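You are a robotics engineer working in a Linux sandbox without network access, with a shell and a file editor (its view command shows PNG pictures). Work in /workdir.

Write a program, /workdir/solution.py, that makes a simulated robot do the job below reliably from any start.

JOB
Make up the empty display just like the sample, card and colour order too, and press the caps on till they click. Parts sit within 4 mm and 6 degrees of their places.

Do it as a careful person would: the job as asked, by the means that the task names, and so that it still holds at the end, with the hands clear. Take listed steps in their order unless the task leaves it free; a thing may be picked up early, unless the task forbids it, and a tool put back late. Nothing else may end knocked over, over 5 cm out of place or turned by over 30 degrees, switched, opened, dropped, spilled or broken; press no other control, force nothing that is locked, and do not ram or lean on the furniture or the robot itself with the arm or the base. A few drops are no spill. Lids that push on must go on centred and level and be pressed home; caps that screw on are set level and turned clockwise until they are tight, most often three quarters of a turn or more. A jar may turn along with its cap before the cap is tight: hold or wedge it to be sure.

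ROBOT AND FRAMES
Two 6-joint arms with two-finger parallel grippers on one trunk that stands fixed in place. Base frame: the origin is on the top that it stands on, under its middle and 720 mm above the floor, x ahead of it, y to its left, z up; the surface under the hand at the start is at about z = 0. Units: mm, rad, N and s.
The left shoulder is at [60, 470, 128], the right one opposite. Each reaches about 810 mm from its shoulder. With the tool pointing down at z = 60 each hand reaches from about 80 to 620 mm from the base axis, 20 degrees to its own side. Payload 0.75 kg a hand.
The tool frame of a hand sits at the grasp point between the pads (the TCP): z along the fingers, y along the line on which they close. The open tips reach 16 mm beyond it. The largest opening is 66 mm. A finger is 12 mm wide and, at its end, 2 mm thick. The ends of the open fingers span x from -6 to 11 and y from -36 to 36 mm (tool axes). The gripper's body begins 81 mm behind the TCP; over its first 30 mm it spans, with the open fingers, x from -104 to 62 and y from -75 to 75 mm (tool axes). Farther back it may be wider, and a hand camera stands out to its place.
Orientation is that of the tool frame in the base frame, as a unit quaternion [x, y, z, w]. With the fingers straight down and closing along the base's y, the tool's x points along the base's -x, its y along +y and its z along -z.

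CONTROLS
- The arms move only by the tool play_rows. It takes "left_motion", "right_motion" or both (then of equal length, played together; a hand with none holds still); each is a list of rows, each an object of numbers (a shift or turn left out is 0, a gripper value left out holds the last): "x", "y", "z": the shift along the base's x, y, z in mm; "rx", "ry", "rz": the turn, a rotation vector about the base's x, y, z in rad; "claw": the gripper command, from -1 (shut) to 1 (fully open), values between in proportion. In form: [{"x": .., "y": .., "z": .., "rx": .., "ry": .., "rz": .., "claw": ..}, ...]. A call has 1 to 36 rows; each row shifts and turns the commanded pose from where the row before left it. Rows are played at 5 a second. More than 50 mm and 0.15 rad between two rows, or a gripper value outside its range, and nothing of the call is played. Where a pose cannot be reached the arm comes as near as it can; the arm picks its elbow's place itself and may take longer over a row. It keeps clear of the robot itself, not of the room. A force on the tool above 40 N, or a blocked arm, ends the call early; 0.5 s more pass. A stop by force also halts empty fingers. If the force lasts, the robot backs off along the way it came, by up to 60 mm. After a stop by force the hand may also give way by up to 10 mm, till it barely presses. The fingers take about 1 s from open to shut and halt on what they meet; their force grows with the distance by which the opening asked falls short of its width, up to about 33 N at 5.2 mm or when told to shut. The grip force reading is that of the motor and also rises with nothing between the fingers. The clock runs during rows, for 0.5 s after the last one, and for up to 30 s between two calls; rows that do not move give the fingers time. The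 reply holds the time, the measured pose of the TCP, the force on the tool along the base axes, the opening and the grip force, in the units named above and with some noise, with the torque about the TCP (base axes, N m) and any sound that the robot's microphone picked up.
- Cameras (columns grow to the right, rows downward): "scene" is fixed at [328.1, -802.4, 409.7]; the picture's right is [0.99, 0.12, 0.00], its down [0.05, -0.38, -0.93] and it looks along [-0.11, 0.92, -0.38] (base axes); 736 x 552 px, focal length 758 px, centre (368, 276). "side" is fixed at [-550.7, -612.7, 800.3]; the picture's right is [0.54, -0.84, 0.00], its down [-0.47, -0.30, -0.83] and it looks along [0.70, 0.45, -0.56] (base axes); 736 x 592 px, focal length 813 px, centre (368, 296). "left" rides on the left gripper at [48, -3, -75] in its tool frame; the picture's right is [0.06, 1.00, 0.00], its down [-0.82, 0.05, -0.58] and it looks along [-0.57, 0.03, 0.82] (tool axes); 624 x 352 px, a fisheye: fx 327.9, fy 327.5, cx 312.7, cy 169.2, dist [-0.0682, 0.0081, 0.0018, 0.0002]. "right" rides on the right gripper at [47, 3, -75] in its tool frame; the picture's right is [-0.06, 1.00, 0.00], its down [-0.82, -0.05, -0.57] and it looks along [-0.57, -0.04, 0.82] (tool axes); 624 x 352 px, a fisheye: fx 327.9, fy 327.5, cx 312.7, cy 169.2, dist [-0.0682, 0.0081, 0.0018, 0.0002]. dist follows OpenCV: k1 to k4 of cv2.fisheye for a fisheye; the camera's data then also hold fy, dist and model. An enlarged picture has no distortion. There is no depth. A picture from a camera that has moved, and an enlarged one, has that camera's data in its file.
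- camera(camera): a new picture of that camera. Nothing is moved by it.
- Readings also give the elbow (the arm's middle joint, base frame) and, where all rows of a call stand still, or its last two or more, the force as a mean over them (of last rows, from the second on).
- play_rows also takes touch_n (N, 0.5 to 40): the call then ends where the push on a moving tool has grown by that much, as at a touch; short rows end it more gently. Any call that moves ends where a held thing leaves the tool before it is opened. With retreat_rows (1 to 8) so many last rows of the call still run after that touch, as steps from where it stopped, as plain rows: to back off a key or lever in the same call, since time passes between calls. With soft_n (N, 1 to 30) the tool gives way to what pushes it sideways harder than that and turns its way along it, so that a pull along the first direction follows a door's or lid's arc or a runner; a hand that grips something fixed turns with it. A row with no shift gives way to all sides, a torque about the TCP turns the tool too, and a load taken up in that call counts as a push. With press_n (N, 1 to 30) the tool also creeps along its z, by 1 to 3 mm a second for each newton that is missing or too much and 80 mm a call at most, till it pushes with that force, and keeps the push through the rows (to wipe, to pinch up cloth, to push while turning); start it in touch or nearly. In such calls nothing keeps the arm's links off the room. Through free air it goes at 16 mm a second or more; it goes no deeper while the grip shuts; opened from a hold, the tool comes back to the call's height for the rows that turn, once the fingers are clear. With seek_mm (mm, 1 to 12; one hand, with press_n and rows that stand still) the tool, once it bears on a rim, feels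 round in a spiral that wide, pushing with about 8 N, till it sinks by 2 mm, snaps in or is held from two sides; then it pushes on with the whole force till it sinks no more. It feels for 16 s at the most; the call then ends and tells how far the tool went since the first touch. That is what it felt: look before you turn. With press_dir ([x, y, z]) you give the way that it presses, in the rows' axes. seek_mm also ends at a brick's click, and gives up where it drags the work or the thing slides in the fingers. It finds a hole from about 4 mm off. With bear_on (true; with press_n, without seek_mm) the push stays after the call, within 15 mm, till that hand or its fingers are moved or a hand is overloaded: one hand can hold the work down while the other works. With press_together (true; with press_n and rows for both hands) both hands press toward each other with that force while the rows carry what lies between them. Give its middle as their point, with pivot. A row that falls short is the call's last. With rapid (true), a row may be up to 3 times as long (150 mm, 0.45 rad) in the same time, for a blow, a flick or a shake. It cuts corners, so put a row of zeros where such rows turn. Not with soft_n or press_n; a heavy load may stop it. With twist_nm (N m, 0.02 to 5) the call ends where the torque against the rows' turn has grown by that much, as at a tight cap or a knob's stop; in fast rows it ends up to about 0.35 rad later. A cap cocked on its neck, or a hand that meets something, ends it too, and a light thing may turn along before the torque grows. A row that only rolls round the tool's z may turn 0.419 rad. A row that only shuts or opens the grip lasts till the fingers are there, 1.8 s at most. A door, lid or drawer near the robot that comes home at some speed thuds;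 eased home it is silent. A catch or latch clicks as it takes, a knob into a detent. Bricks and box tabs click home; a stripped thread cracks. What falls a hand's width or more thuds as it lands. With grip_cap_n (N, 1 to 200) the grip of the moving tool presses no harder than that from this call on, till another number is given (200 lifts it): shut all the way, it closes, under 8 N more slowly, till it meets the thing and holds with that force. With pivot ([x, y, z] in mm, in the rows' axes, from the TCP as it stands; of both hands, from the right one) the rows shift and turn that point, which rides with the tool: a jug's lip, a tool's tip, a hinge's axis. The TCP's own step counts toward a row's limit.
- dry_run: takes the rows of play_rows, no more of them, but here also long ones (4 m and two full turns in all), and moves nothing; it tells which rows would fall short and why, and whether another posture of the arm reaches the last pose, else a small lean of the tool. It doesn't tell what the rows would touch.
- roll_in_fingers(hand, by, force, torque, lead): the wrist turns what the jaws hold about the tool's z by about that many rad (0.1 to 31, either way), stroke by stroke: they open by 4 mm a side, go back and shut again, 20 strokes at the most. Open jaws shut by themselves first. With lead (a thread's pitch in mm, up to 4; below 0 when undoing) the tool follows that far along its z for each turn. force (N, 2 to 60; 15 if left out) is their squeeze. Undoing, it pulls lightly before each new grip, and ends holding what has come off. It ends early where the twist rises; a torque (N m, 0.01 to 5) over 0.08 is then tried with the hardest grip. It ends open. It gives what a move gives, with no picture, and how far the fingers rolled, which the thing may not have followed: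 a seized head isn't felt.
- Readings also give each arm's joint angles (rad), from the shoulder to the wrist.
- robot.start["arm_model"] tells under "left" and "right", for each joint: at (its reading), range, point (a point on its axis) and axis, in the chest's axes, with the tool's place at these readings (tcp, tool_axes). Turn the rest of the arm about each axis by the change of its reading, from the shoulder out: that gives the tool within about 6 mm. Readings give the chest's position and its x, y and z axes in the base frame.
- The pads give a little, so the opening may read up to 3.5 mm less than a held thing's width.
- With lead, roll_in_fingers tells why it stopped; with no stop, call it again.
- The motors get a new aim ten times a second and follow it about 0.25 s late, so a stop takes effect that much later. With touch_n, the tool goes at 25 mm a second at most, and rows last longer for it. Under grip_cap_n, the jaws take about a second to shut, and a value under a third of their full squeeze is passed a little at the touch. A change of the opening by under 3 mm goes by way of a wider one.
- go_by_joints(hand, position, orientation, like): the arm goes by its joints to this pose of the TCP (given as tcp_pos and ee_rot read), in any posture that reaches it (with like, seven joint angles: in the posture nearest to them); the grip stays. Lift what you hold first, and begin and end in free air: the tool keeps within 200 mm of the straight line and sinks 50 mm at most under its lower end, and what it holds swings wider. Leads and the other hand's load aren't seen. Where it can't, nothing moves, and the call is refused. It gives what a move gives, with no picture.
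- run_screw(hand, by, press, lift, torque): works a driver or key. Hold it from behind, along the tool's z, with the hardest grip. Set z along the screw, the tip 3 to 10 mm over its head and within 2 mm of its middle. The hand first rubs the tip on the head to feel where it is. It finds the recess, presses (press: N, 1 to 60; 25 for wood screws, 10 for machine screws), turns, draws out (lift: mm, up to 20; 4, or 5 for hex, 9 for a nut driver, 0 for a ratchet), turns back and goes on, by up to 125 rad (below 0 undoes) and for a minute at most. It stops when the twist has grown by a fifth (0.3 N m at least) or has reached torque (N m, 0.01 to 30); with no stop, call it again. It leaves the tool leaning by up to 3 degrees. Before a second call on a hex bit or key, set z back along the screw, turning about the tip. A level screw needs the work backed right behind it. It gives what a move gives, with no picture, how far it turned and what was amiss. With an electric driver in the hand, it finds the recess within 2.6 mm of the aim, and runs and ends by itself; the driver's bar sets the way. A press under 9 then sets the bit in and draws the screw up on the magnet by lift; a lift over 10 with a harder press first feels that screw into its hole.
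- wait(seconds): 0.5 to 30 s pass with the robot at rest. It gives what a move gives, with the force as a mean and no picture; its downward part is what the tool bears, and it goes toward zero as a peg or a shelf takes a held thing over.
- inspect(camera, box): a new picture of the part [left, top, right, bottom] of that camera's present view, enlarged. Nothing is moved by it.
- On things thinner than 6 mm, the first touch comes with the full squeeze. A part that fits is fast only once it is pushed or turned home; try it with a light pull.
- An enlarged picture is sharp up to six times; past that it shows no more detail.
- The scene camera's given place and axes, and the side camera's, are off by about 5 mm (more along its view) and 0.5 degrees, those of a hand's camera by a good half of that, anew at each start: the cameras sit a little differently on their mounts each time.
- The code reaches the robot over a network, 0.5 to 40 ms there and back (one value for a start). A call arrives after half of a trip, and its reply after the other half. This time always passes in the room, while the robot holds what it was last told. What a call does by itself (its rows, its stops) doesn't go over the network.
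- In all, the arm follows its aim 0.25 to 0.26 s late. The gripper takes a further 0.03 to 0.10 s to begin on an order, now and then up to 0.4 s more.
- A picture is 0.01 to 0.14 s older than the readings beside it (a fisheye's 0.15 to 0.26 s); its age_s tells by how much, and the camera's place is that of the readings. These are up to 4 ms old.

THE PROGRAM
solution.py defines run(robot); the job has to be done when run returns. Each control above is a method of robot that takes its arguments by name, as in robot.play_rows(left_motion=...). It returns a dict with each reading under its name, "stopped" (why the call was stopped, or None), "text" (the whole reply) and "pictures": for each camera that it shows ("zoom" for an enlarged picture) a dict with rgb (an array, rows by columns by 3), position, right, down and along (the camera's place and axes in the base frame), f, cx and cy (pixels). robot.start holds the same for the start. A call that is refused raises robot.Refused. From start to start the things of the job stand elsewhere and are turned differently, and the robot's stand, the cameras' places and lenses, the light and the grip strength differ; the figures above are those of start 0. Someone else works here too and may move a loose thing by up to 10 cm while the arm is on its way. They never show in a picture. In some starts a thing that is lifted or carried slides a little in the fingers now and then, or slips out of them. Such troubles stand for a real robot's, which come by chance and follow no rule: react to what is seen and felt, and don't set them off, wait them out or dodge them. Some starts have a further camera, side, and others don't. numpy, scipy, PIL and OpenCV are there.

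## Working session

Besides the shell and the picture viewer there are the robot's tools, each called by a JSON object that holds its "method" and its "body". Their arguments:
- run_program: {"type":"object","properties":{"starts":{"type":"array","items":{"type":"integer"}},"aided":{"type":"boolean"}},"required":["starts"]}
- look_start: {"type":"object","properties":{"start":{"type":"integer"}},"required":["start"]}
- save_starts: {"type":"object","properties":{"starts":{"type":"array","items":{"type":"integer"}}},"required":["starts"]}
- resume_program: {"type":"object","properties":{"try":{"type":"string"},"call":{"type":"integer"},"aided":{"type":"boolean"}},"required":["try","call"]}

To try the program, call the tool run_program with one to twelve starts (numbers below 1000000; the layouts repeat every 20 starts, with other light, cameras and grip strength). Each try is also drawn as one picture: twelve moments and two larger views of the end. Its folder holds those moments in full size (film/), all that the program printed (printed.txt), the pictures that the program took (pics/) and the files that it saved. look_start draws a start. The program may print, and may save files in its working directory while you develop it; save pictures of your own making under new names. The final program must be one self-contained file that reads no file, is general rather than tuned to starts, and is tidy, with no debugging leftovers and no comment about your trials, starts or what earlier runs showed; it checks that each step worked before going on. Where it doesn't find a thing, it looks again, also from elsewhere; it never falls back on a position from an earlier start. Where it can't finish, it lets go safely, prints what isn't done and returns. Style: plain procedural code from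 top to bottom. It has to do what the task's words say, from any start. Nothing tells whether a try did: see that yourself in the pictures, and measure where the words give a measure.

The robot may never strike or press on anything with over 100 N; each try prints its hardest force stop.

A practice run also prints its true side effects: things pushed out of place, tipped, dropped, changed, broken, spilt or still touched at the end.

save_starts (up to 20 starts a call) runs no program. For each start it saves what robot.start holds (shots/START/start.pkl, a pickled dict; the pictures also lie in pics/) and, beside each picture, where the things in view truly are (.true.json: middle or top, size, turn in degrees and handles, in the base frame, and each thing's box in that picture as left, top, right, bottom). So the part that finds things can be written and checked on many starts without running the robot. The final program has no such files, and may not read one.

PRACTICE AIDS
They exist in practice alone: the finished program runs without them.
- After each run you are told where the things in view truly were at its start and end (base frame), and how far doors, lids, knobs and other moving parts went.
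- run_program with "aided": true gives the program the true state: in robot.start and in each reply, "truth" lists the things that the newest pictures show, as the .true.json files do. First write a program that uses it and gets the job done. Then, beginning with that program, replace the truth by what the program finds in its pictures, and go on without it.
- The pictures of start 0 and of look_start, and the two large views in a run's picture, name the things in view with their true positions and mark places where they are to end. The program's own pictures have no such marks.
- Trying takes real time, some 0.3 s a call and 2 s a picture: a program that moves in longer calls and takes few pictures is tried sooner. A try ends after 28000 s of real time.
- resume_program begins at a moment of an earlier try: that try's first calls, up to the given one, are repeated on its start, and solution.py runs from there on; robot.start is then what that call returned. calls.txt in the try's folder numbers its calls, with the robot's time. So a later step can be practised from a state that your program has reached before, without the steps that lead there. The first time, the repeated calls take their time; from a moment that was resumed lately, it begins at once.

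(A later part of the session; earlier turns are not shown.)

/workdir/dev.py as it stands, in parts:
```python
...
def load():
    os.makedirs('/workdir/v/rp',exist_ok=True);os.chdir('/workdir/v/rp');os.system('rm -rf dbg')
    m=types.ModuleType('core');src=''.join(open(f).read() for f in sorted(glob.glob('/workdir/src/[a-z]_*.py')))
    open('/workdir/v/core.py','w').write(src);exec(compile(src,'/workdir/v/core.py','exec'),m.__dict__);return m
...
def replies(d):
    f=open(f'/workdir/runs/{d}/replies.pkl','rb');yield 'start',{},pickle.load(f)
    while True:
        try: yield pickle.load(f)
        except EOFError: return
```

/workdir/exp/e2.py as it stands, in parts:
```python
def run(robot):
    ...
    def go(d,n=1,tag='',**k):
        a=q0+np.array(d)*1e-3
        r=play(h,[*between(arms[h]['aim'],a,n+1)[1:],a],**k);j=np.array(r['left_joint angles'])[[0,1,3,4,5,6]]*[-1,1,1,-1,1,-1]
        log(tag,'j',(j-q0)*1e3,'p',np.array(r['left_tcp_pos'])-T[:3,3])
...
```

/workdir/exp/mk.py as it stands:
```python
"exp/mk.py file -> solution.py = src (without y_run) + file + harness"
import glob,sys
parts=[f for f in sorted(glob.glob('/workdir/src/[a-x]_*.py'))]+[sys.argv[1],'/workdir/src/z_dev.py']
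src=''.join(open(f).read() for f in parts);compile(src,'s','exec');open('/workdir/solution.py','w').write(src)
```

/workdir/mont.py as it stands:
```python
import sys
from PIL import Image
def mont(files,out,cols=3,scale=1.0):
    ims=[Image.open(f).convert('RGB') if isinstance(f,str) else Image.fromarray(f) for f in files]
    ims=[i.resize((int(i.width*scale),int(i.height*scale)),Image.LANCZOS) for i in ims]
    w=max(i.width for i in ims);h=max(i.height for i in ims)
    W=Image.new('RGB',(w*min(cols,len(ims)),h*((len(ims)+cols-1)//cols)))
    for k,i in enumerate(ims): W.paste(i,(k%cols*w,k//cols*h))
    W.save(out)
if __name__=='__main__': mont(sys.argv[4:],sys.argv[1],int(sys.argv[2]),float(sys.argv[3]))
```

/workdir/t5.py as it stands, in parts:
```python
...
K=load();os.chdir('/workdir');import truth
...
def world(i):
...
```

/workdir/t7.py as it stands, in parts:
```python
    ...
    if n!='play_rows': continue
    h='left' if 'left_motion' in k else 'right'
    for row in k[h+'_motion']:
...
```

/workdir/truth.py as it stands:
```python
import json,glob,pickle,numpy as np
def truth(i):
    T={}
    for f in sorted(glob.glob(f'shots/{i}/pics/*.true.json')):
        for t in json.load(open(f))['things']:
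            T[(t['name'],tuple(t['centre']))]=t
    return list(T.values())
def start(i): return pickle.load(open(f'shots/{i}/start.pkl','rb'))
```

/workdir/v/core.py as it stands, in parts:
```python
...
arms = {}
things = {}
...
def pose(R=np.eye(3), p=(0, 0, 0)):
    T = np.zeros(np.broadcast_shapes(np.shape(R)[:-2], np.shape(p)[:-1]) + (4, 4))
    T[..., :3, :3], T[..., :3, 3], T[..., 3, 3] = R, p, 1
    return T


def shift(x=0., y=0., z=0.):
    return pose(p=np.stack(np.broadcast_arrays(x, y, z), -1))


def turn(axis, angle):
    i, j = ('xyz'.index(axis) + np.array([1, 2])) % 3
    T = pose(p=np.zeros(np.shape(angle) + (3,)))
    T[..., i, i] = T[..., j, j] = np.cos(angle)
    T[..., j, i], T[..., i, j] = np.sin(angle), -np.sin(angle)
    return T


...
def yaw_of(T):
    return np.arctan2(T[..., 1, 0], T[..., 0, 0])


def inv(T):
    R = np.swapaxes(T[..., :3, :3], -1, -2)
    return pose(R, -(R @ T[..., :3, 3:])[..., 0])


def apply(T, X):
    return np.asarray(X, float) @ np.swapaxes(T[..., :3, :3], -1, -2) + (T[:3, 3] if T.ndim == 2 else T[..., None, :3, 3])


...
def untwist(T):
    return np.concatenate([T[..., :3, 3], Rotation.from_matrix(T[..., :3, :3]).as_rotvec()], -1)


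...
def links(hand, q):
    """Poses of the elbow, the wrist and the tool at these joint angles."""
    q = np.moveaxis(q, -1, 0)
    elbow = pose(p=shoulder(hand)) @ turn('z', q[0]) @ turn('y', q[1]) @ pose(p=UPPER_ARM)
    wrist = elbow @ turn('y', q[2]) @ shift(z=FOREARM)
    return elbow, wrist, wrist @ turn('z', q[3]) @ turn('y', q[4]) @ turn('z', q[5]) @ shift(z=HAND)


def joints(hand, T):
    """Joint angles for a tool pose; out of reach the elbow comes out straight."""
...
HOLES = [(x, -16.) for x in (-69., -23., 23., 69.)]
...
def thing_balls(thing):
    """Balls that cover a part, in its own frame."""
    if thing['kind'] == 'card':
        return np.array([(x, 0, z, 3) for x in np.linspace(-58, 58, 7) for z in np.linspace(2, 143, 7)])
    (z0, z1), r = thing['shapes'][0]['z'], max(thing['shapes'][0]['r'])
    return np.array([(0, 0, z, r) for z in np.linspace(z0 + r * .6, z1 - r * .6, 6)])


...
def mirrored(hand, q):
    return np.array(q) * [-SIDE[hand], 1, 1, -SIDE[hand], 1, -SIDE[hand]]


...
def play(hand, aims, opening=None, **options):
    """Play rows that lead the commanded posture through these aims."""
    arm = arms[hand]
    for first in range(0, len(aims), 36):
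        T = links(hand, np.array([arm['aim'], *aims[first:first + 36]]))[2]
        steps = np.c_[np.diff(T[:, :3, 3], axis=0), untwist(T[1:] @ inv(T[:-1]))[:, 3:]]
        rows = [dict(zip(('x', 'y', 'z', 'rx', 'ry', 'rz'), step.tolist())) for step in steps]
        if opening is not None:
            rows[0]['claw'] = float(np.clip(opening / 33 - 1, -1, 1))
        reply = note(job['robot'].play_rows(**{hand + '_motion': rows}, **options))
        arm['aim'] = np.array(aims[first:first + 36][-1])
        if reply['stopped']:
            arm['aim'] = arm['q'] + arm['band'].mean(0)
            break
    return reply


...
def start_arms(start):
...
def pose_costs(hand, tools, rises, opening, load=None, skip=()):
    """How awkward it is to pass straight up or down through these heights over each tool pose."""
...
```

```bash
cd /workdir
grep -n "fit\|at \|in \|PLAN" runs/011_start11/log.txt | sed -n 1,28p | cut -c1-140; ls runs/011_start11/dbg | head -30
```

```text
27:[38 75s] PLAN tube 1 0.21 left 30.00
28:[40 103s]   fit tube rack 0.91 222 [ 0.03 -0.54 -1.77  0.01 -0.04  0.07]
29:[40 103s]   fit tube 1 0.81 173 [ 0.05  0.02 -0.06  0.19  0.01 -0.  ]
31:[45 109s]   fit tube 1 0.86 114 [-0.1  -0.06  0.12  0.12 -0.21 -0.  ]
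34:[50 115s]   fit tube 1 0.51 87 [-0.35  0.17 -0.07 -0.25 -0.34 -0.09]
36:[55 121s]   fit tube 1 0.77 149 [-1.01 -0.19 -1.4  -0.39  0.47  0.14]
37:[57 130s]   fit block 0.97 184 [ 0.39  0.16 -0.73 -0.    0.01  0.24]
38:[57 130s]   fit tube 1 0.59 149 [-0.14  0.67  1.21  0.83  0.04  0.  ]
39:[57 130s] at 35 [ 2.8  -0.94 68.06 -0.08  1.78 -0.3 ]
41:[60 133s]   fit block 0.98 184 [0.26 0.29 0.1  0.   0.03 0.03]
42:[60 133s]   fit tube 1 0.63 147 [-0.17 -0.84  0.45 -0.52  0.15  0.05]
43:[60 133s] at 14 [-0.03  0.22 44.32 -0.56  0.08  0.24]
45:[67 141s]   fit block 0.98 191 [ 0.04 -0.26 -0.26  0.    0.    0.03]
46:[67 141s]   fit tube 1 0.74 149 [ 0.38 -1.64  0.43 -1.02 -0.2  -0.05]
47:[67 141s] at 4 [ 0.02 -0.33 33.16 -1.    0.11  0.23]
49:[74 151s] in 4 [ 1.89  2.69 28.61  0.59 -0.03 -0.58] (2.50 -3.90 7.10) 20.10
50:[75 152s] in 10 [ 2.49  6.15 28.42  1.44 -0.29 -0.48] (1.90 -3.70 9.20) 20.10
51:[76 154s] in 18 [ 2.94  9.07 28.33  2.44 -0.61 -0.9 ] (2.90 -5.30 13.10) 20.10
52:[77 156s] in 26 [ 4.1  11.1  28.1   3.31 -0.8  -1.04] (-0.10 1.30 13.90) 20.10
53:[79 158s] TEXT left hand out of reach, approached as far as the arm can: row 1 (row 1: the arm can't take that pose from this posture; sh
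55:[83 163s]   fit block 1.00 258 [-0.27  0.29 -0.28  0.    0.1  -0.08]
56:[83 163s]   fit tube 1 0.17 86 [ 0.09 -0.03 -0.02  0.1   0.28  0.  ]
57:[83 163s] PLAN brown cone 0.46 right 30.00
58:[86 173s]   fit cone rack 1.00 96 [ 0.16 -0.51 -0.94 -0.01 -0.01 -0.03]
59:[86 173s]   fit brown cone 1.00 31 [ 0.    0.   -0.08 -0.    0.05  0.  ]
61:[89 177s]   fit brown cone 0.63 38 [ 0.05  0.02 -0.07 -0.05  0.09  0.  ]
64:[98 188s]   fit brown cone 0.67 18 [-0.16 -0.04 -0.31 -0.01 -0.08 -0.  ]
66:[103 195s]   fit brown cone 0.78 18 [ 0.06 -0.07 -0.4  -0.01 -0.07 -0.  ]
0004_001_fingers.jpg
0022_002_fingers.jpg
0040_003_tuberack.jpg
0040_004_tube1.jpg
0045_005_tube1.jpg
0050_006_tube1.jpg
0055_007_tube1.jpg
0057_008_block.jpg
0057_009_tube1.jpg
0060_010_block.jpg
0060_011_tube1.jpg
0067_012_block.jpg
0067_013_tube1.jpg
0078_014_tube1.jpg
0083_015_block.jpg
0083_016_tube1.jpg
0086_017_conerack.jpg
0086_018_browncone.jpg
0089_019_browncone.jpg
0098_020_browncone.jpg
0103_021_browncone.jpg
0106_022_block.jpg
0106_023_tube1.jpg
0106_024_browncone.jpg
0114_025_block.jpg
0114_026_tube1.jpg
0114_027_browncone.jpg
0121_028_block.jpg
0121_029_tube1.jpg
0121_030_browncone.jpg
```

```bash
cd /workdir && D=runs/011_start11/dbg && python3 mont.py v/m.png 3 0.9 $D/0050_006_tube1.jpg $D/0057_009_tube1.jpg $D/0067_013_tube1.jpg runs/011_start0/dbg/0068_0*tube1.jpg $D/0106_024_browncone.jpg $D/0121_030_browncone.jpg
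```

```text
(no output)
```

View /workdir/v/m.png

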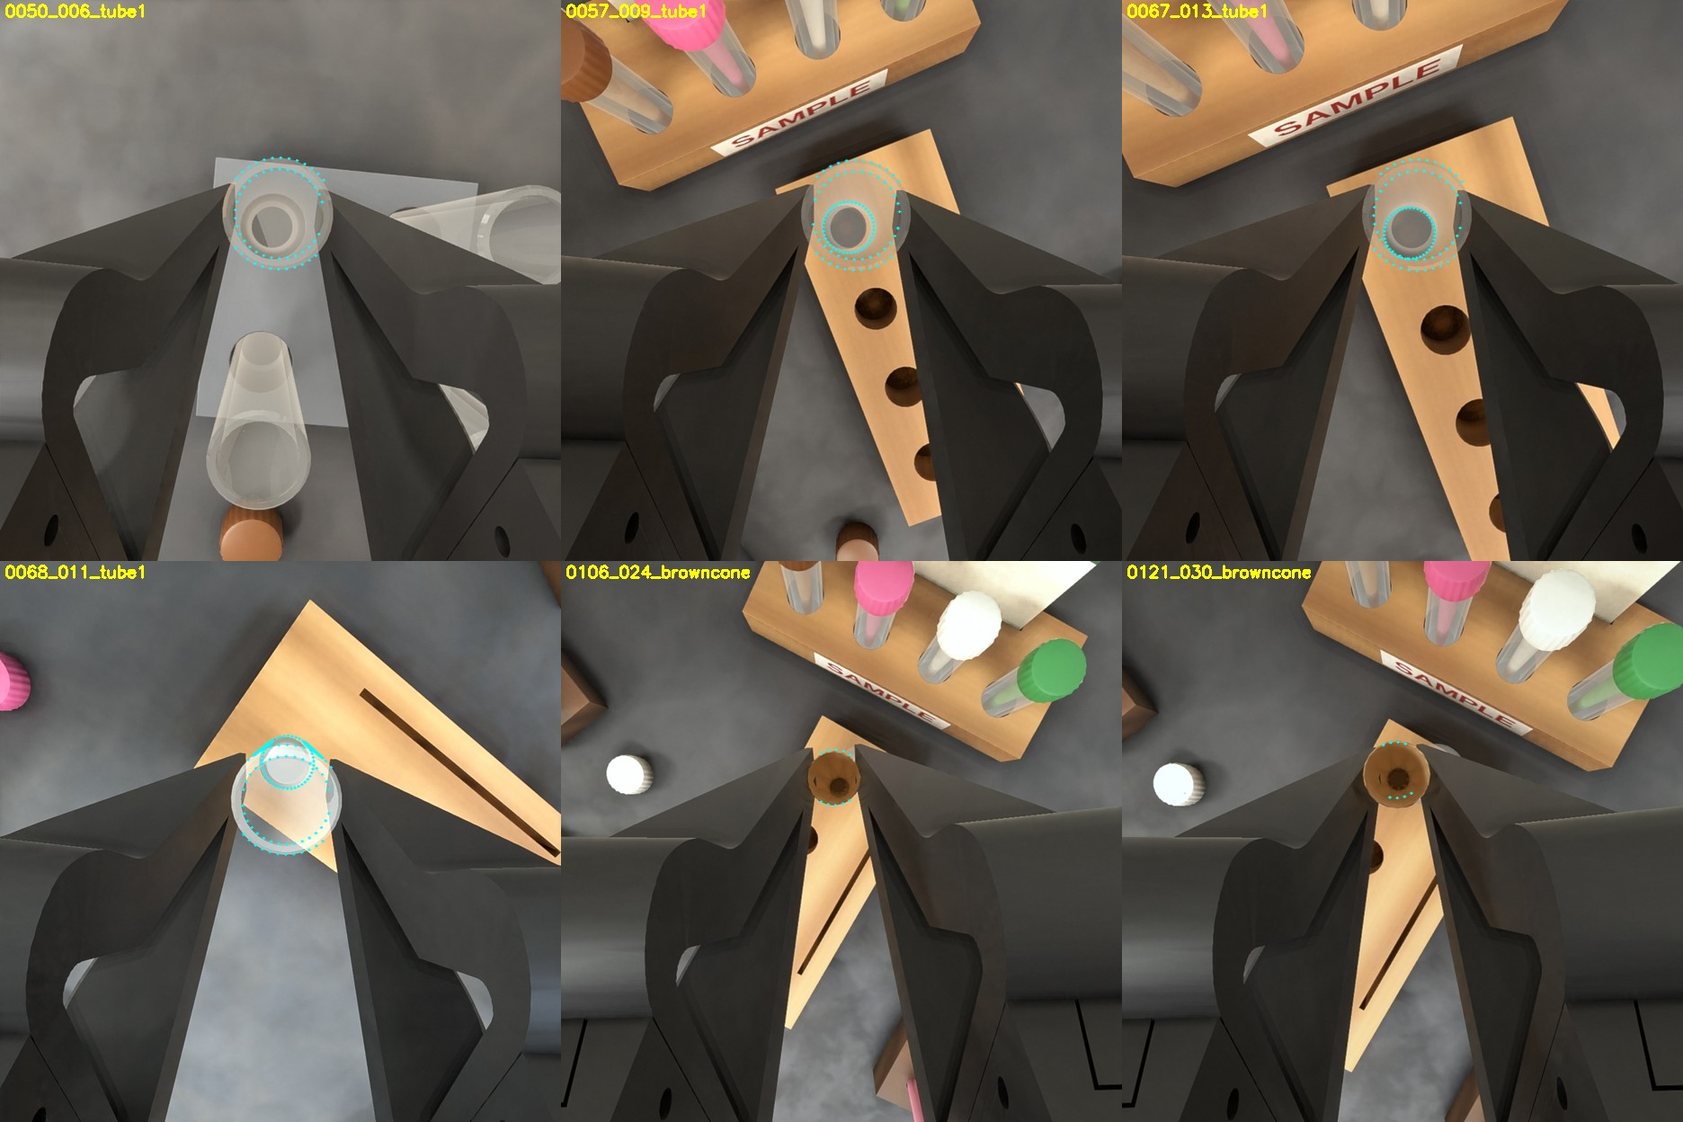

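```bash
cd /workdir
cat > t8.py <<'E'
from t5 import *
for i in range(20):
    world(i);B=K.things['block']['T'];order=list(K.COLOURS)
    for kind,z in (('tube',8),('cone',12),('cap',89)):
        for k in range(4):
            n=f'tube {k+1}' if kind=='tube' else order[k]+' '+kind
            if n in K.things: K.things[n]['T']=B@K.shift(*K.HOLES[k],z)
    c=K.things['card'];S=B@K.shift(0,28,8);res={}
    holds=[(f,l,x,z,K.shift(*K.GRIP_POINT)@K.turn('y',-np.pi-np.radians(l))@K.shift(-x,0,-z)@K.turn('z',f)) for f in (0,np.pi) for l in range(-100,101,10) for x,z in [(x,131) for x in (-46,-23,0,23,46)]+[(x,z) for x in (-46,46) for z in (110,90)]]
    holds=[h for h in holds if K.apply(h[4],K.thing_balls(c)[:,:3])[:,2].min()>-52]
    H=np.array([h[4] for h in holds]);out=[]
    for h in K.HANDS:
        a=K.pose_costs(h,c['T']@K.inv(H),(0,22,45),20,skip=('card',));b=K.pose_costs(h,S@K.inv(H),(0,26,50),14,skip=('card',))
        pen=np.array([(x[1]/80)**2+(x[2]/60)**2 for x in holds]);k=np.argmin(a+b+pen)
        out.append('%s pick %.1f put %.1f both %.1f %s'%(h[0],(a+pen).min(),(b+pen).min(),(a+b+pen)[k],np.round(holds[k][:4]).astype(int).tolist() if np.isfinite((a+b)[k]) else ''))
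    print(i,'card',c['T'][:2,3],int(np.degrees(K.yaw_of(c['T']))),'block',B[:2,3],int(np.degrees(K.yaw_of(B))),'|',' | '.join(out))
E
python3 t8.py; python3 - <<'E'
import truth
print([t for t in truth.truth(0) if 'card' in t['name'] or 'block' in t['name']])
E
```

```text
0 card [496. 111.] -75 block [ 231. -107.] -160 | l pick 0.1 put inf both inf  | r pick inf put 0.0 both inf 
1 card [469. 159.] -86 block [117. 238.] 47 | l pick 0.0 put 0.0 both 0.0 [3, 0, 0, 131] | r pick 2.0 put inf both inf 
2 card [444. 163.] -70 block [222.  -4.] -52 | l pick 0.0 put 0.0 both 0.0 [0, 0, 0, 131] | r pick inf put 0.0 both inf 
3 card [402. 172.] -70 block [ 200. -156.] 77 | l pick 0.0 put 0.3 both 1.6 [0, 10, 46, 90] | r pick 3.0 put 0.0 both inf 
4 card [397. 195.] -88 block [424.   1.] -19 | l pick 0.0 put 0.1 both 0.1 [3, 20, 0, 131] | r pick 1.3 put 2.6 both inf 
5 card [408. 225.] -92 block [358.  10.] 33 | l pick 0.0 put 0.1 both 0.1 [0, 0, 0, 131] | r pick 1.8 put 0.1 both inf 
6 card [440. 253.] -72 block [452.  16.] -88 | l pick 0.0 put 0.3 both 0.4 [3, 30, 23, 131] | r pick inf put 0.5 both inf 
7 card [434. 231.] -114 block [237. -13.] 178 | l pick 0.0 put 0.1 both 0.1 [0, 20, 0, 131] | r pick 1.9 put 0.0 both inf 
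8 card [394.  57.] -95 block [230. -54.] -63 | l pick 0.0 put 0.0 both 0.0 [0, -10, 0, 131] | r pick 0.2 put 0.0 both 0.3 [0, 30, 0, 131]
9 card [384. 210.] -80 block [274. -25.] 4 | l pick 0.0 put 0.0 both 0.0 [3, 0, 0, 131] | r pick 1.9 put 0.0 both inf 
10 card [504. 256.] -77 block [320. 115.] -44 | l pick 0.0 put 0.0 both 0.0 [0, 0, 0, 131] | r pick inf put inf both inf 
11 card [462. 238.] -119 block [397. -12.] 175 | l pick 0.0 put 0.4 both 0.4 [0, 40, 0, 131] | r pick 2.9 put 0.1 both 3.1 [3, -60, -46, 90]
12 card [438. 126.] -100 block [ 239. -225.] -5 | l pick 0.0 put inf both inf  | r pick 0.6 put 0.0 both 1.0 [0, 40, 46, 90]
13 card [464. 225.] -85 block [214.  11.] -17 | l pick 0.0 put 0.0 both 0.0 [0, 0, 0, 131] | r pick inf put 0.6 both inf 
14 card [488. 288.] -71 block [178.  68.] -82 | l pick 0.0 put 0.0 both 0.0 [0, 0, 0, 131] | r pick inf put 0.1 both inf 
15 card [451. 233.] -110 block [299.  52.] -100 | l pick 0.0 put 0.0 both 0.0 [0, 0, 0, 131] | r pick 2.0 put 0.1 both 3.2 [3, -60, -46, 90]
16 card [424. 199.] -114 block [187. -13.] 141 | l pick 0.0 put 0.0 both 0.0 [3, -10, 0, 131] | r pick 1.1 put 0.0 both inf 
17 card [440. 146.] -95 block [243.  19.] -3 | l pick 0.0 put 0.0 both 0.0 [0, 0, 0, 131] | r pick 0.9 put 0.2 both inf 
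18 card [418. 242.] -84 block [168.  14.] 145 | l pick 0.0 put 0.0 both 0.0 [3, 0, 0, 131] | r pick inf put 0.0 both inf 
19 card [372. 297.] -83 block [299.  94.] 178 | l pick 0.0 put 0.0 both 0.0 [0, 0, 0, 131] | r pick inf put 0.6 both inf 
[{'name': 'display block', 'centre': [231.0, -107.0, 17.0], 'size': [200.0, 85.0, 34.0], 'yaw': -160.0, 'tilt': 0, 'foot_top_z': [0.0, 34.0], 'box': [323, 331, 409, 440]}, {'name': 'header card', 'centre': [496.0, 111.0, 79.0], 'size': [120.0, 2.0, 145.0], 'yaw': -75.0, 'tilt': 2, 'foot_top_z': [6.0, 151.0], 'box': [315, 195, 379, 265]}, {'name': 'card holder', 'centre': [494.0, 110.0, 12.0], 'size': [140.0, 50.0, 24.0], 'yaw': -75.0, 'tilt': 0, 'foot_top_z': [0.0, 24.0], 'box': [306, 248, 387, 284]}]
```

```bash
cd /workdir
cat > t9.py <<'E'
from dev import *
K=load();q0=np.array([-1.25,.55,.9,.2,1.4,2.47]);cmd=K.links('left',q0)[2];L=[];TAU=[]
np.set_printoptions(precision=2,suppress=True,linewidth=200)
for i,(n,k,r) in enumerate(replies('012_start0')):
    if i<5: continue
    for row in k['left_motion']:
        cmd=K.pose(K.Rotation.from_rotvec([row['rx'],row['ry'],row['rz']]).as_matrix()@cmd[:3,:3],cmd[:3,3]+[row['x'],row['y'],row['z']])
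    j=np.array(r['left_joint angles'])[[0,1,3,4,5,6]]*[-1,1,1,-1,1,-1];T=K.links('left',j)[2];T2=K.links('left',j+1e-5*np.eye(6))[2]
    J=np.c_[(T2[:,:3,3]-T[:3,3])/1e3,K.untwist(T2@K.inv(T))[:,3:]]/1e-5
    L.append(K.joints('left',cmd)-j);TAU.append(-J@np.r_[r['left_ft_force'],r['left_ft_torque']])
L=np.array(L);TAU=np.array(TAU)
for j in range(6):
    a=np.polyfit(L[:,j],TAU[:,j],1);print(j,'kp',a[0],'zero lag',-a[1]/a[0]*1e3,'corr',np.corrcoef(L[:,j],TAU[:,j])[0,1],'sd ratio',TAU[:,j].std()/L[:,j].std(),'tau range',TAU[:,j].min(),TAU[:,j].max())
E
python3 t9.py; grep -n "in \|press\|heard\|released" runs/011_start0/log.txt | sed -n 10,24p | cut -c1-150
```

```text
0 kp 113.77539562533723 zero lag 0.8044281508545141 corr 0.4870136531296214 sd ratio 233.61849281678212 tau range -0.8561393232364057 1.0986538616015955
1 kp -1.0493270642507169 zero lag -130.92687379130277 corr -0.013621088532745844 sd ratio 77.03694618297773 tau range -2.333884494146871 1.4919776495310633
2 kp 147.48114867229822 zero lag -6.233999619057405 corr 0.3795621256300925 sd ratio 388.5560194591914 tau range -3.5095099690631115 3.2763166389597393
3 kp -1.7462184576030864 zero lag 16.03077455821484 corr -0.028684330445572954 sd ratio 60.87708621668701 tau range -0.2534926880743378 0.31058500174832415
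4 kp 115.8321980686144 zero lag 3.8368380248651466 corr 0.3659087277202657 sd ratio 316.56035861808476 tau range -2.46677971459232 2.9106805806703564
5 kp 1.651939423612948 zero lag -0.2960594499566035 corr 0.19957413127068904 sd ratio 8.277322381889094 tau range -0.07902432736359717 0.07071272167629111
85:[125 224s] released [ 2.56  1.46 27.54  0.24 -0.15  0.17]
112:[163 278s] in 3 [-2.29 -1.72 10.34 -0.21  0.38 -0.  ] (1.80 1.60 3.60) 25.30
113:[164 279s] in 6 [-1.8  -0.69  5.73 -0.18  0.28 -0.03] (1.90 2.50 2.90) 25.30
114:[165 280s] in 10 [-2.83 -1.29  4.58 -0.36  0.59 -0.04] (1.10 1.60 2.80) 25.30
115:[166 282s] in 14 [-2.92 -1.71  0.67 -0.35  0.6   0.09] (0.10 1.50 3.80) 25.30
116:[167 283s] TEXT heard: snap
117:[167 283s] in 20 [-3.86 -1.97 -0.9  -0.41  0.93 -0.08] (1.40 4.90 14.20) 25.30
118:[168 286s] press 8 [-2.99 -2.09 -1.1  -0.48  0.68 -0.25] (0.60 1.10 9.70) 25.30
119:[169 288s] press 15 [-4.16 -2.9  -2.16 -0.96  1.41 -0.36] (2.00 5.20 16.90) 25.30
120:[170 290s] press 25 [ -4.65  -4.55 -21.07  -1.35   1.81  -0.41] (-1.70 1.50 21.00) 21.80
121:[172 292s] released [ -1.34  -1.34 -36.18  -0.25   0.39  -0.29]
146:[218 359s] in 4 [ 0.49 -0.25 26.81  0.26  0.   -0.35] (-0.20 -0.10 9.70) 20.20
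147:[219 360s] in 10 [-1.24  1.52 23.5   0.28 -0.15 -0.15] (1.10 -5.70 10.70) 20.20
148:[220 362s] in 18 [-2.1   1.21 13.61  0.28 -0.17 -0.1 ] (2.20 -2.20 4.10) 20.20
149:[221 364s] in 26 [-2.15  0.73  4.42  0.25 -0.06 -0.12] (2.30 -1.70 3.50) 20.20
```

```bash
cd /workdir && cat > t10.py <<'E'
from dev import *
K=load();d=sys.argv[1];a,b=int(sys.argv[2]),int(sys.argv[3])
K.start_arms(next(replies(d))[2]);cmd={h:K.links(h,K.arms[h]['aim'])[2] for h in K.HANDS};np.set_printoptions(precision=1,suppress=True,linewidth=200,formatter={'float':lambda x:'%6.1f'%x})
for h in cmd: cmd[h]=K.pose(np.diag([-1.,1,-1]),cmd[h][:3,3]+[0,0,7*(h=='left')])
pa={}
for i,(n,k,r) in enumerate(replies(d)):
    if n!='play_rows': continue
    h='left' if 'left_motion' in k else 'right'
    for row in k[h+'_motion']:
        T=cmd[h];cmd[h]=K.pose(K.Rotation.from_rotvec([row['rx'],row['ry'],row['rz']]).as_matrix()@T[:3,:3],T[:3,3]+[row['x'],row['y'],row['z']])
    j=K.mirrored(h,np.array(r[h+'_joint angles'])[[0,1,3,4,5,6]]);aim=K.joints(h,cmd[h]);T=K.links(h,j)[2];T2=K.links(h,j+1e-5*np.eye(6))[2]
    if a<=i<=b: print(i,h[0],'dq',(j-pa[h])*1e3,'lag',(aim-j)*1e3,'F',np.array(r[h+'_ft_force']),'lever',(T2[:,2,3]-T[2,3])/1e-5)
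    pa[h]=j
E
python3 t10.py 011_start11 70 77; python3 t10.py 011_start0 162 167;python3 t10.py 011_start0 216 221; grep -n "heard" -B3 runs/011_start*/log.txt | cut -c1-160 | tail -14
```

```text
70 l dq [   5.0   -2.0   -5.0    5.0   -4.0   -7.0] lag [   4.3  -50.5   -2.7   -0.6  -20.0    3.2] F [  -1.0   -0.2   -3.1] lever [   0.0 -619.3 -398.4   42.3  -96.3    0.0]
71 l dq [  -5.0    0.0   -3.0   -3.0    0.0    7.0] lag [   2.5   -9.3   -0.0   -4.7  -13.5    3.6] F [  -2.7    5.5   -0.5] lever [   0.0 -619.9 -399.0   41.9  -97.0    0.0]
72 l dq [   1.0    0.0   13.0    3.0   -1.0   -7.0] lag [   6.4   -7.1   -0.1   -4.3   -8.8    6.0] F [  -1.2    1.4    0.7] lever [   0.0 -617.3 -396.4   42.2  -94.8    0.0]
73 l dq [   2.0    5.0  -13.0   -8.0   12.0   11.0] lag [   0.6  -11.5   -0.9   -3.1  -17.7    4.5] F [  -6.8    9.3   -2.1] lever [   0.0 -617.9 -396.0   41.5  -94.4    0.0]
74 l dq [  -2.0    0.0    8.0    8.0  -28.0   -4.0] lag [   2.5  -11.6   11.5   -2.2  -19.2   -1.8] F [   2.5   -3.9    7.1] lever [   0.0 -621.0 -399.1   41.7  -97.4    0.0]
75 l dq [   0.0    0.0    9.0    9.0  -21.0  -10.0] lag [   6.8   -7.6   15.7   -7.6  -14.7    2.1] F [   1.9   -3.7    9.2] lever [   0.0 -622.7 -400.8   42.1  -99.0    0.0]
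76 l dq [   2.0   -7.0   17.0    4.0  -30.0    0.0] lag [   4.8    5.3   15.4   -6.6   -6.3   -6.2] F [   2.9   -5.3   13.1] lever [   0.0 -624.1 -403.7   41.4 -102.1    0.0]
77 l dq [  -2.0   -3.0   13.0    7.0  -24.0   -9.0] lag [   2.6   14.8   18.1   -8.3   -3.5   -5.6] F [  -0.1    1.3   13.9] lever [   0.0 -625.3 -405.5   41.3 -104.0    0.0]
162 r dq [  -2.0    3.0   -7.0    4.0   13.0    0.0] lag [  -6.1   -0.9   -7.0    7.7  -12.0   -4.6] F [  -5.5   -8.5   -1.1] lever [   0.0 -457.0 -286.4   -7.7    6.7    0.0]
163 r dq [   2.0    4.0    9.0    0.0  -28.0    0.0] lag [  -3.2   -3.5    7.2    7.7  -15.6   -1.2] F [   1.8    1.6    3.6] lever [   0.0 -460.2 -288.5   -7.6    3.7    0.0]
164 r dq [  -2.0    3.0    8.0    0.0   -9.0    0.0] lag [  -5.4   -4.1    5.7    5.8  -15.5   -2.9] F [   1.9    2.5    2.9] lever [   0.0 -459.8 -287.3   -7.6    4.1    0.0]
165 r dq [   0.0    0.0    4.0    2.0   -9.0    0.0] lag [  -1.2   -0.7   10.0    3.8  -18.2   -2.8] F [   1.1    1.6    2.8] lever [   0.0 -460.5 -288.1   -7.2    3.1    0.0]
166 r dq [   0.0    4.0    7.0    0.0  -12.0    0.0] lag [  -1.2   -1.2   11.2    3.8  -17.9   -2.7] F [   0.1    1.5    3.8] lever [   0.0 -460.9 -287.4   -7.1    2.9    0.0]
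167 r dq [   0.0    0.0    7.0    0.0  -12.0    2.0] lag [  -5.4    4.3   16.0    3.7  -23.3   -2.6] F [   1.4    4.9   14.2] lever [   0.0 -461.3 -287.9   -7.1    1.9    0.0]
216 l dq [   0.0    0.0   -5.0    5.0    4.0   -4.0] lag [   0.9   20.2  -45.1    2.2   19.4   -4.4] F [  -1.5    5.9   -0.3] lever [   0.0 -579.0 -347.8   44.7  -46.3    0.0]
217 l dq [   2.0   -3.0  -16.0   -1.0    3.0    2.0] lag [  -0.6  -23.2  -36.1   -1.3   17.9   -1.4] F [   2.1  -10.2    0.1] lever [   0.0 -581.6 -351.0   44.6  -49.4    0.0]
218 l dq [  -4.0    0.0   30.0    1.0  -21.0   -2.0] lag [  -1.4   20.9  -21.2    0.2   10.3   -6.8] F [  -0.2   -0.1    9.7] lever [   0.0 -579.6 -349.0   44.4  -47.6    0.0]
219 l dq [   5.0   -2.0   16.0    0.0  -17.0   -2.0] lag [  -1.6   24.0  -19.3   -0.9    9.0  -10.1] F [   1.1   -5.7   10.7] lever [   0.0 -579.5 -349.3   44.1  -48.1    0.0]
220 l dq [   0.0    0.0   34.0    6.0  -35.0  -10.0] lag [  -6.5   26.3  -30.8   -2.9   20.1   -6.9] F [   2.2   -2.2    4.1] lever [   0.0 -578.9 -348.7   44.5  -48.0    0.0]
221 l dq [   0.0    7.0   18.0    0.0  -19.0   -7.0] lag [  -6.5   22.5  -27.9   -1.1   15.9   -6.6] F [   2.3   -1.7    3.5] lever [   0.0 -578.3 -346.7   44.0  -46.7    0.0]
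runs/011_start0/log.txt-113-[164 279s] in 6 [-1.8  -0.69  5.73 -0.18  0.28 -0.03] (1.90 2.50 2.90) 25.30
runs/011_start0/log.txt-114-[165 280s] in 10 [-2.83 -1.29  4.58 -0.36  0.59 -0.04] (1.10 1.60 2.80) 25.30
runs/011_start0/log.txt-115-[166 282s] in 14 [-2.92 -1.71  0.67 -0.35  0.6   0.09] (0.10 1.50 3.80) 25.30
runs/011_start0/log.txt:116:[167 283s] TEXT heard: snap
--
runs/011_start0/log.txt-208-[310 491s] settle left 0 [-0.09 -0.06  0.2 ] [ 0.04 -0.04  0.03]
runs/011_start0/log.txt-209-[311 492s] in 3 [-0.05  0.92  8.81  0.01  0.6   0.23] (-0.90 -1.30 3.70) 25.90
runs/011_start0/log.txt-210-[312 494s] in 6 [-0.34  0.92  6.73  0.07  0.58  0.46] (0.20 -1.70 2.90) 25.90
runs/011_start0/log.txt:211:[313 495s] TEXT heard: snap
--
runs/011_start11/log.txt-209-[338 540s] in 3 [ 0.29  0.07  9.43  0.14 -0.15  0.01] (6.70 7.80 0.80) 25.20
runs/011_start11/log.txt-210-[339 541s] in 6 [-0.09  0.3   8.79  0.21  0.21  0.03] (5.80 6.80 0.50) 25.20
runs/011_start11/log.txt-211-[340 542s] in 10 [-1.31  0.13  4.27  0.06  0.    0.06] (-6.20 -7.60 1.20) 25.20
runs/011_start11/log.txt:212:[341 544s] TEXT heard: snap
```

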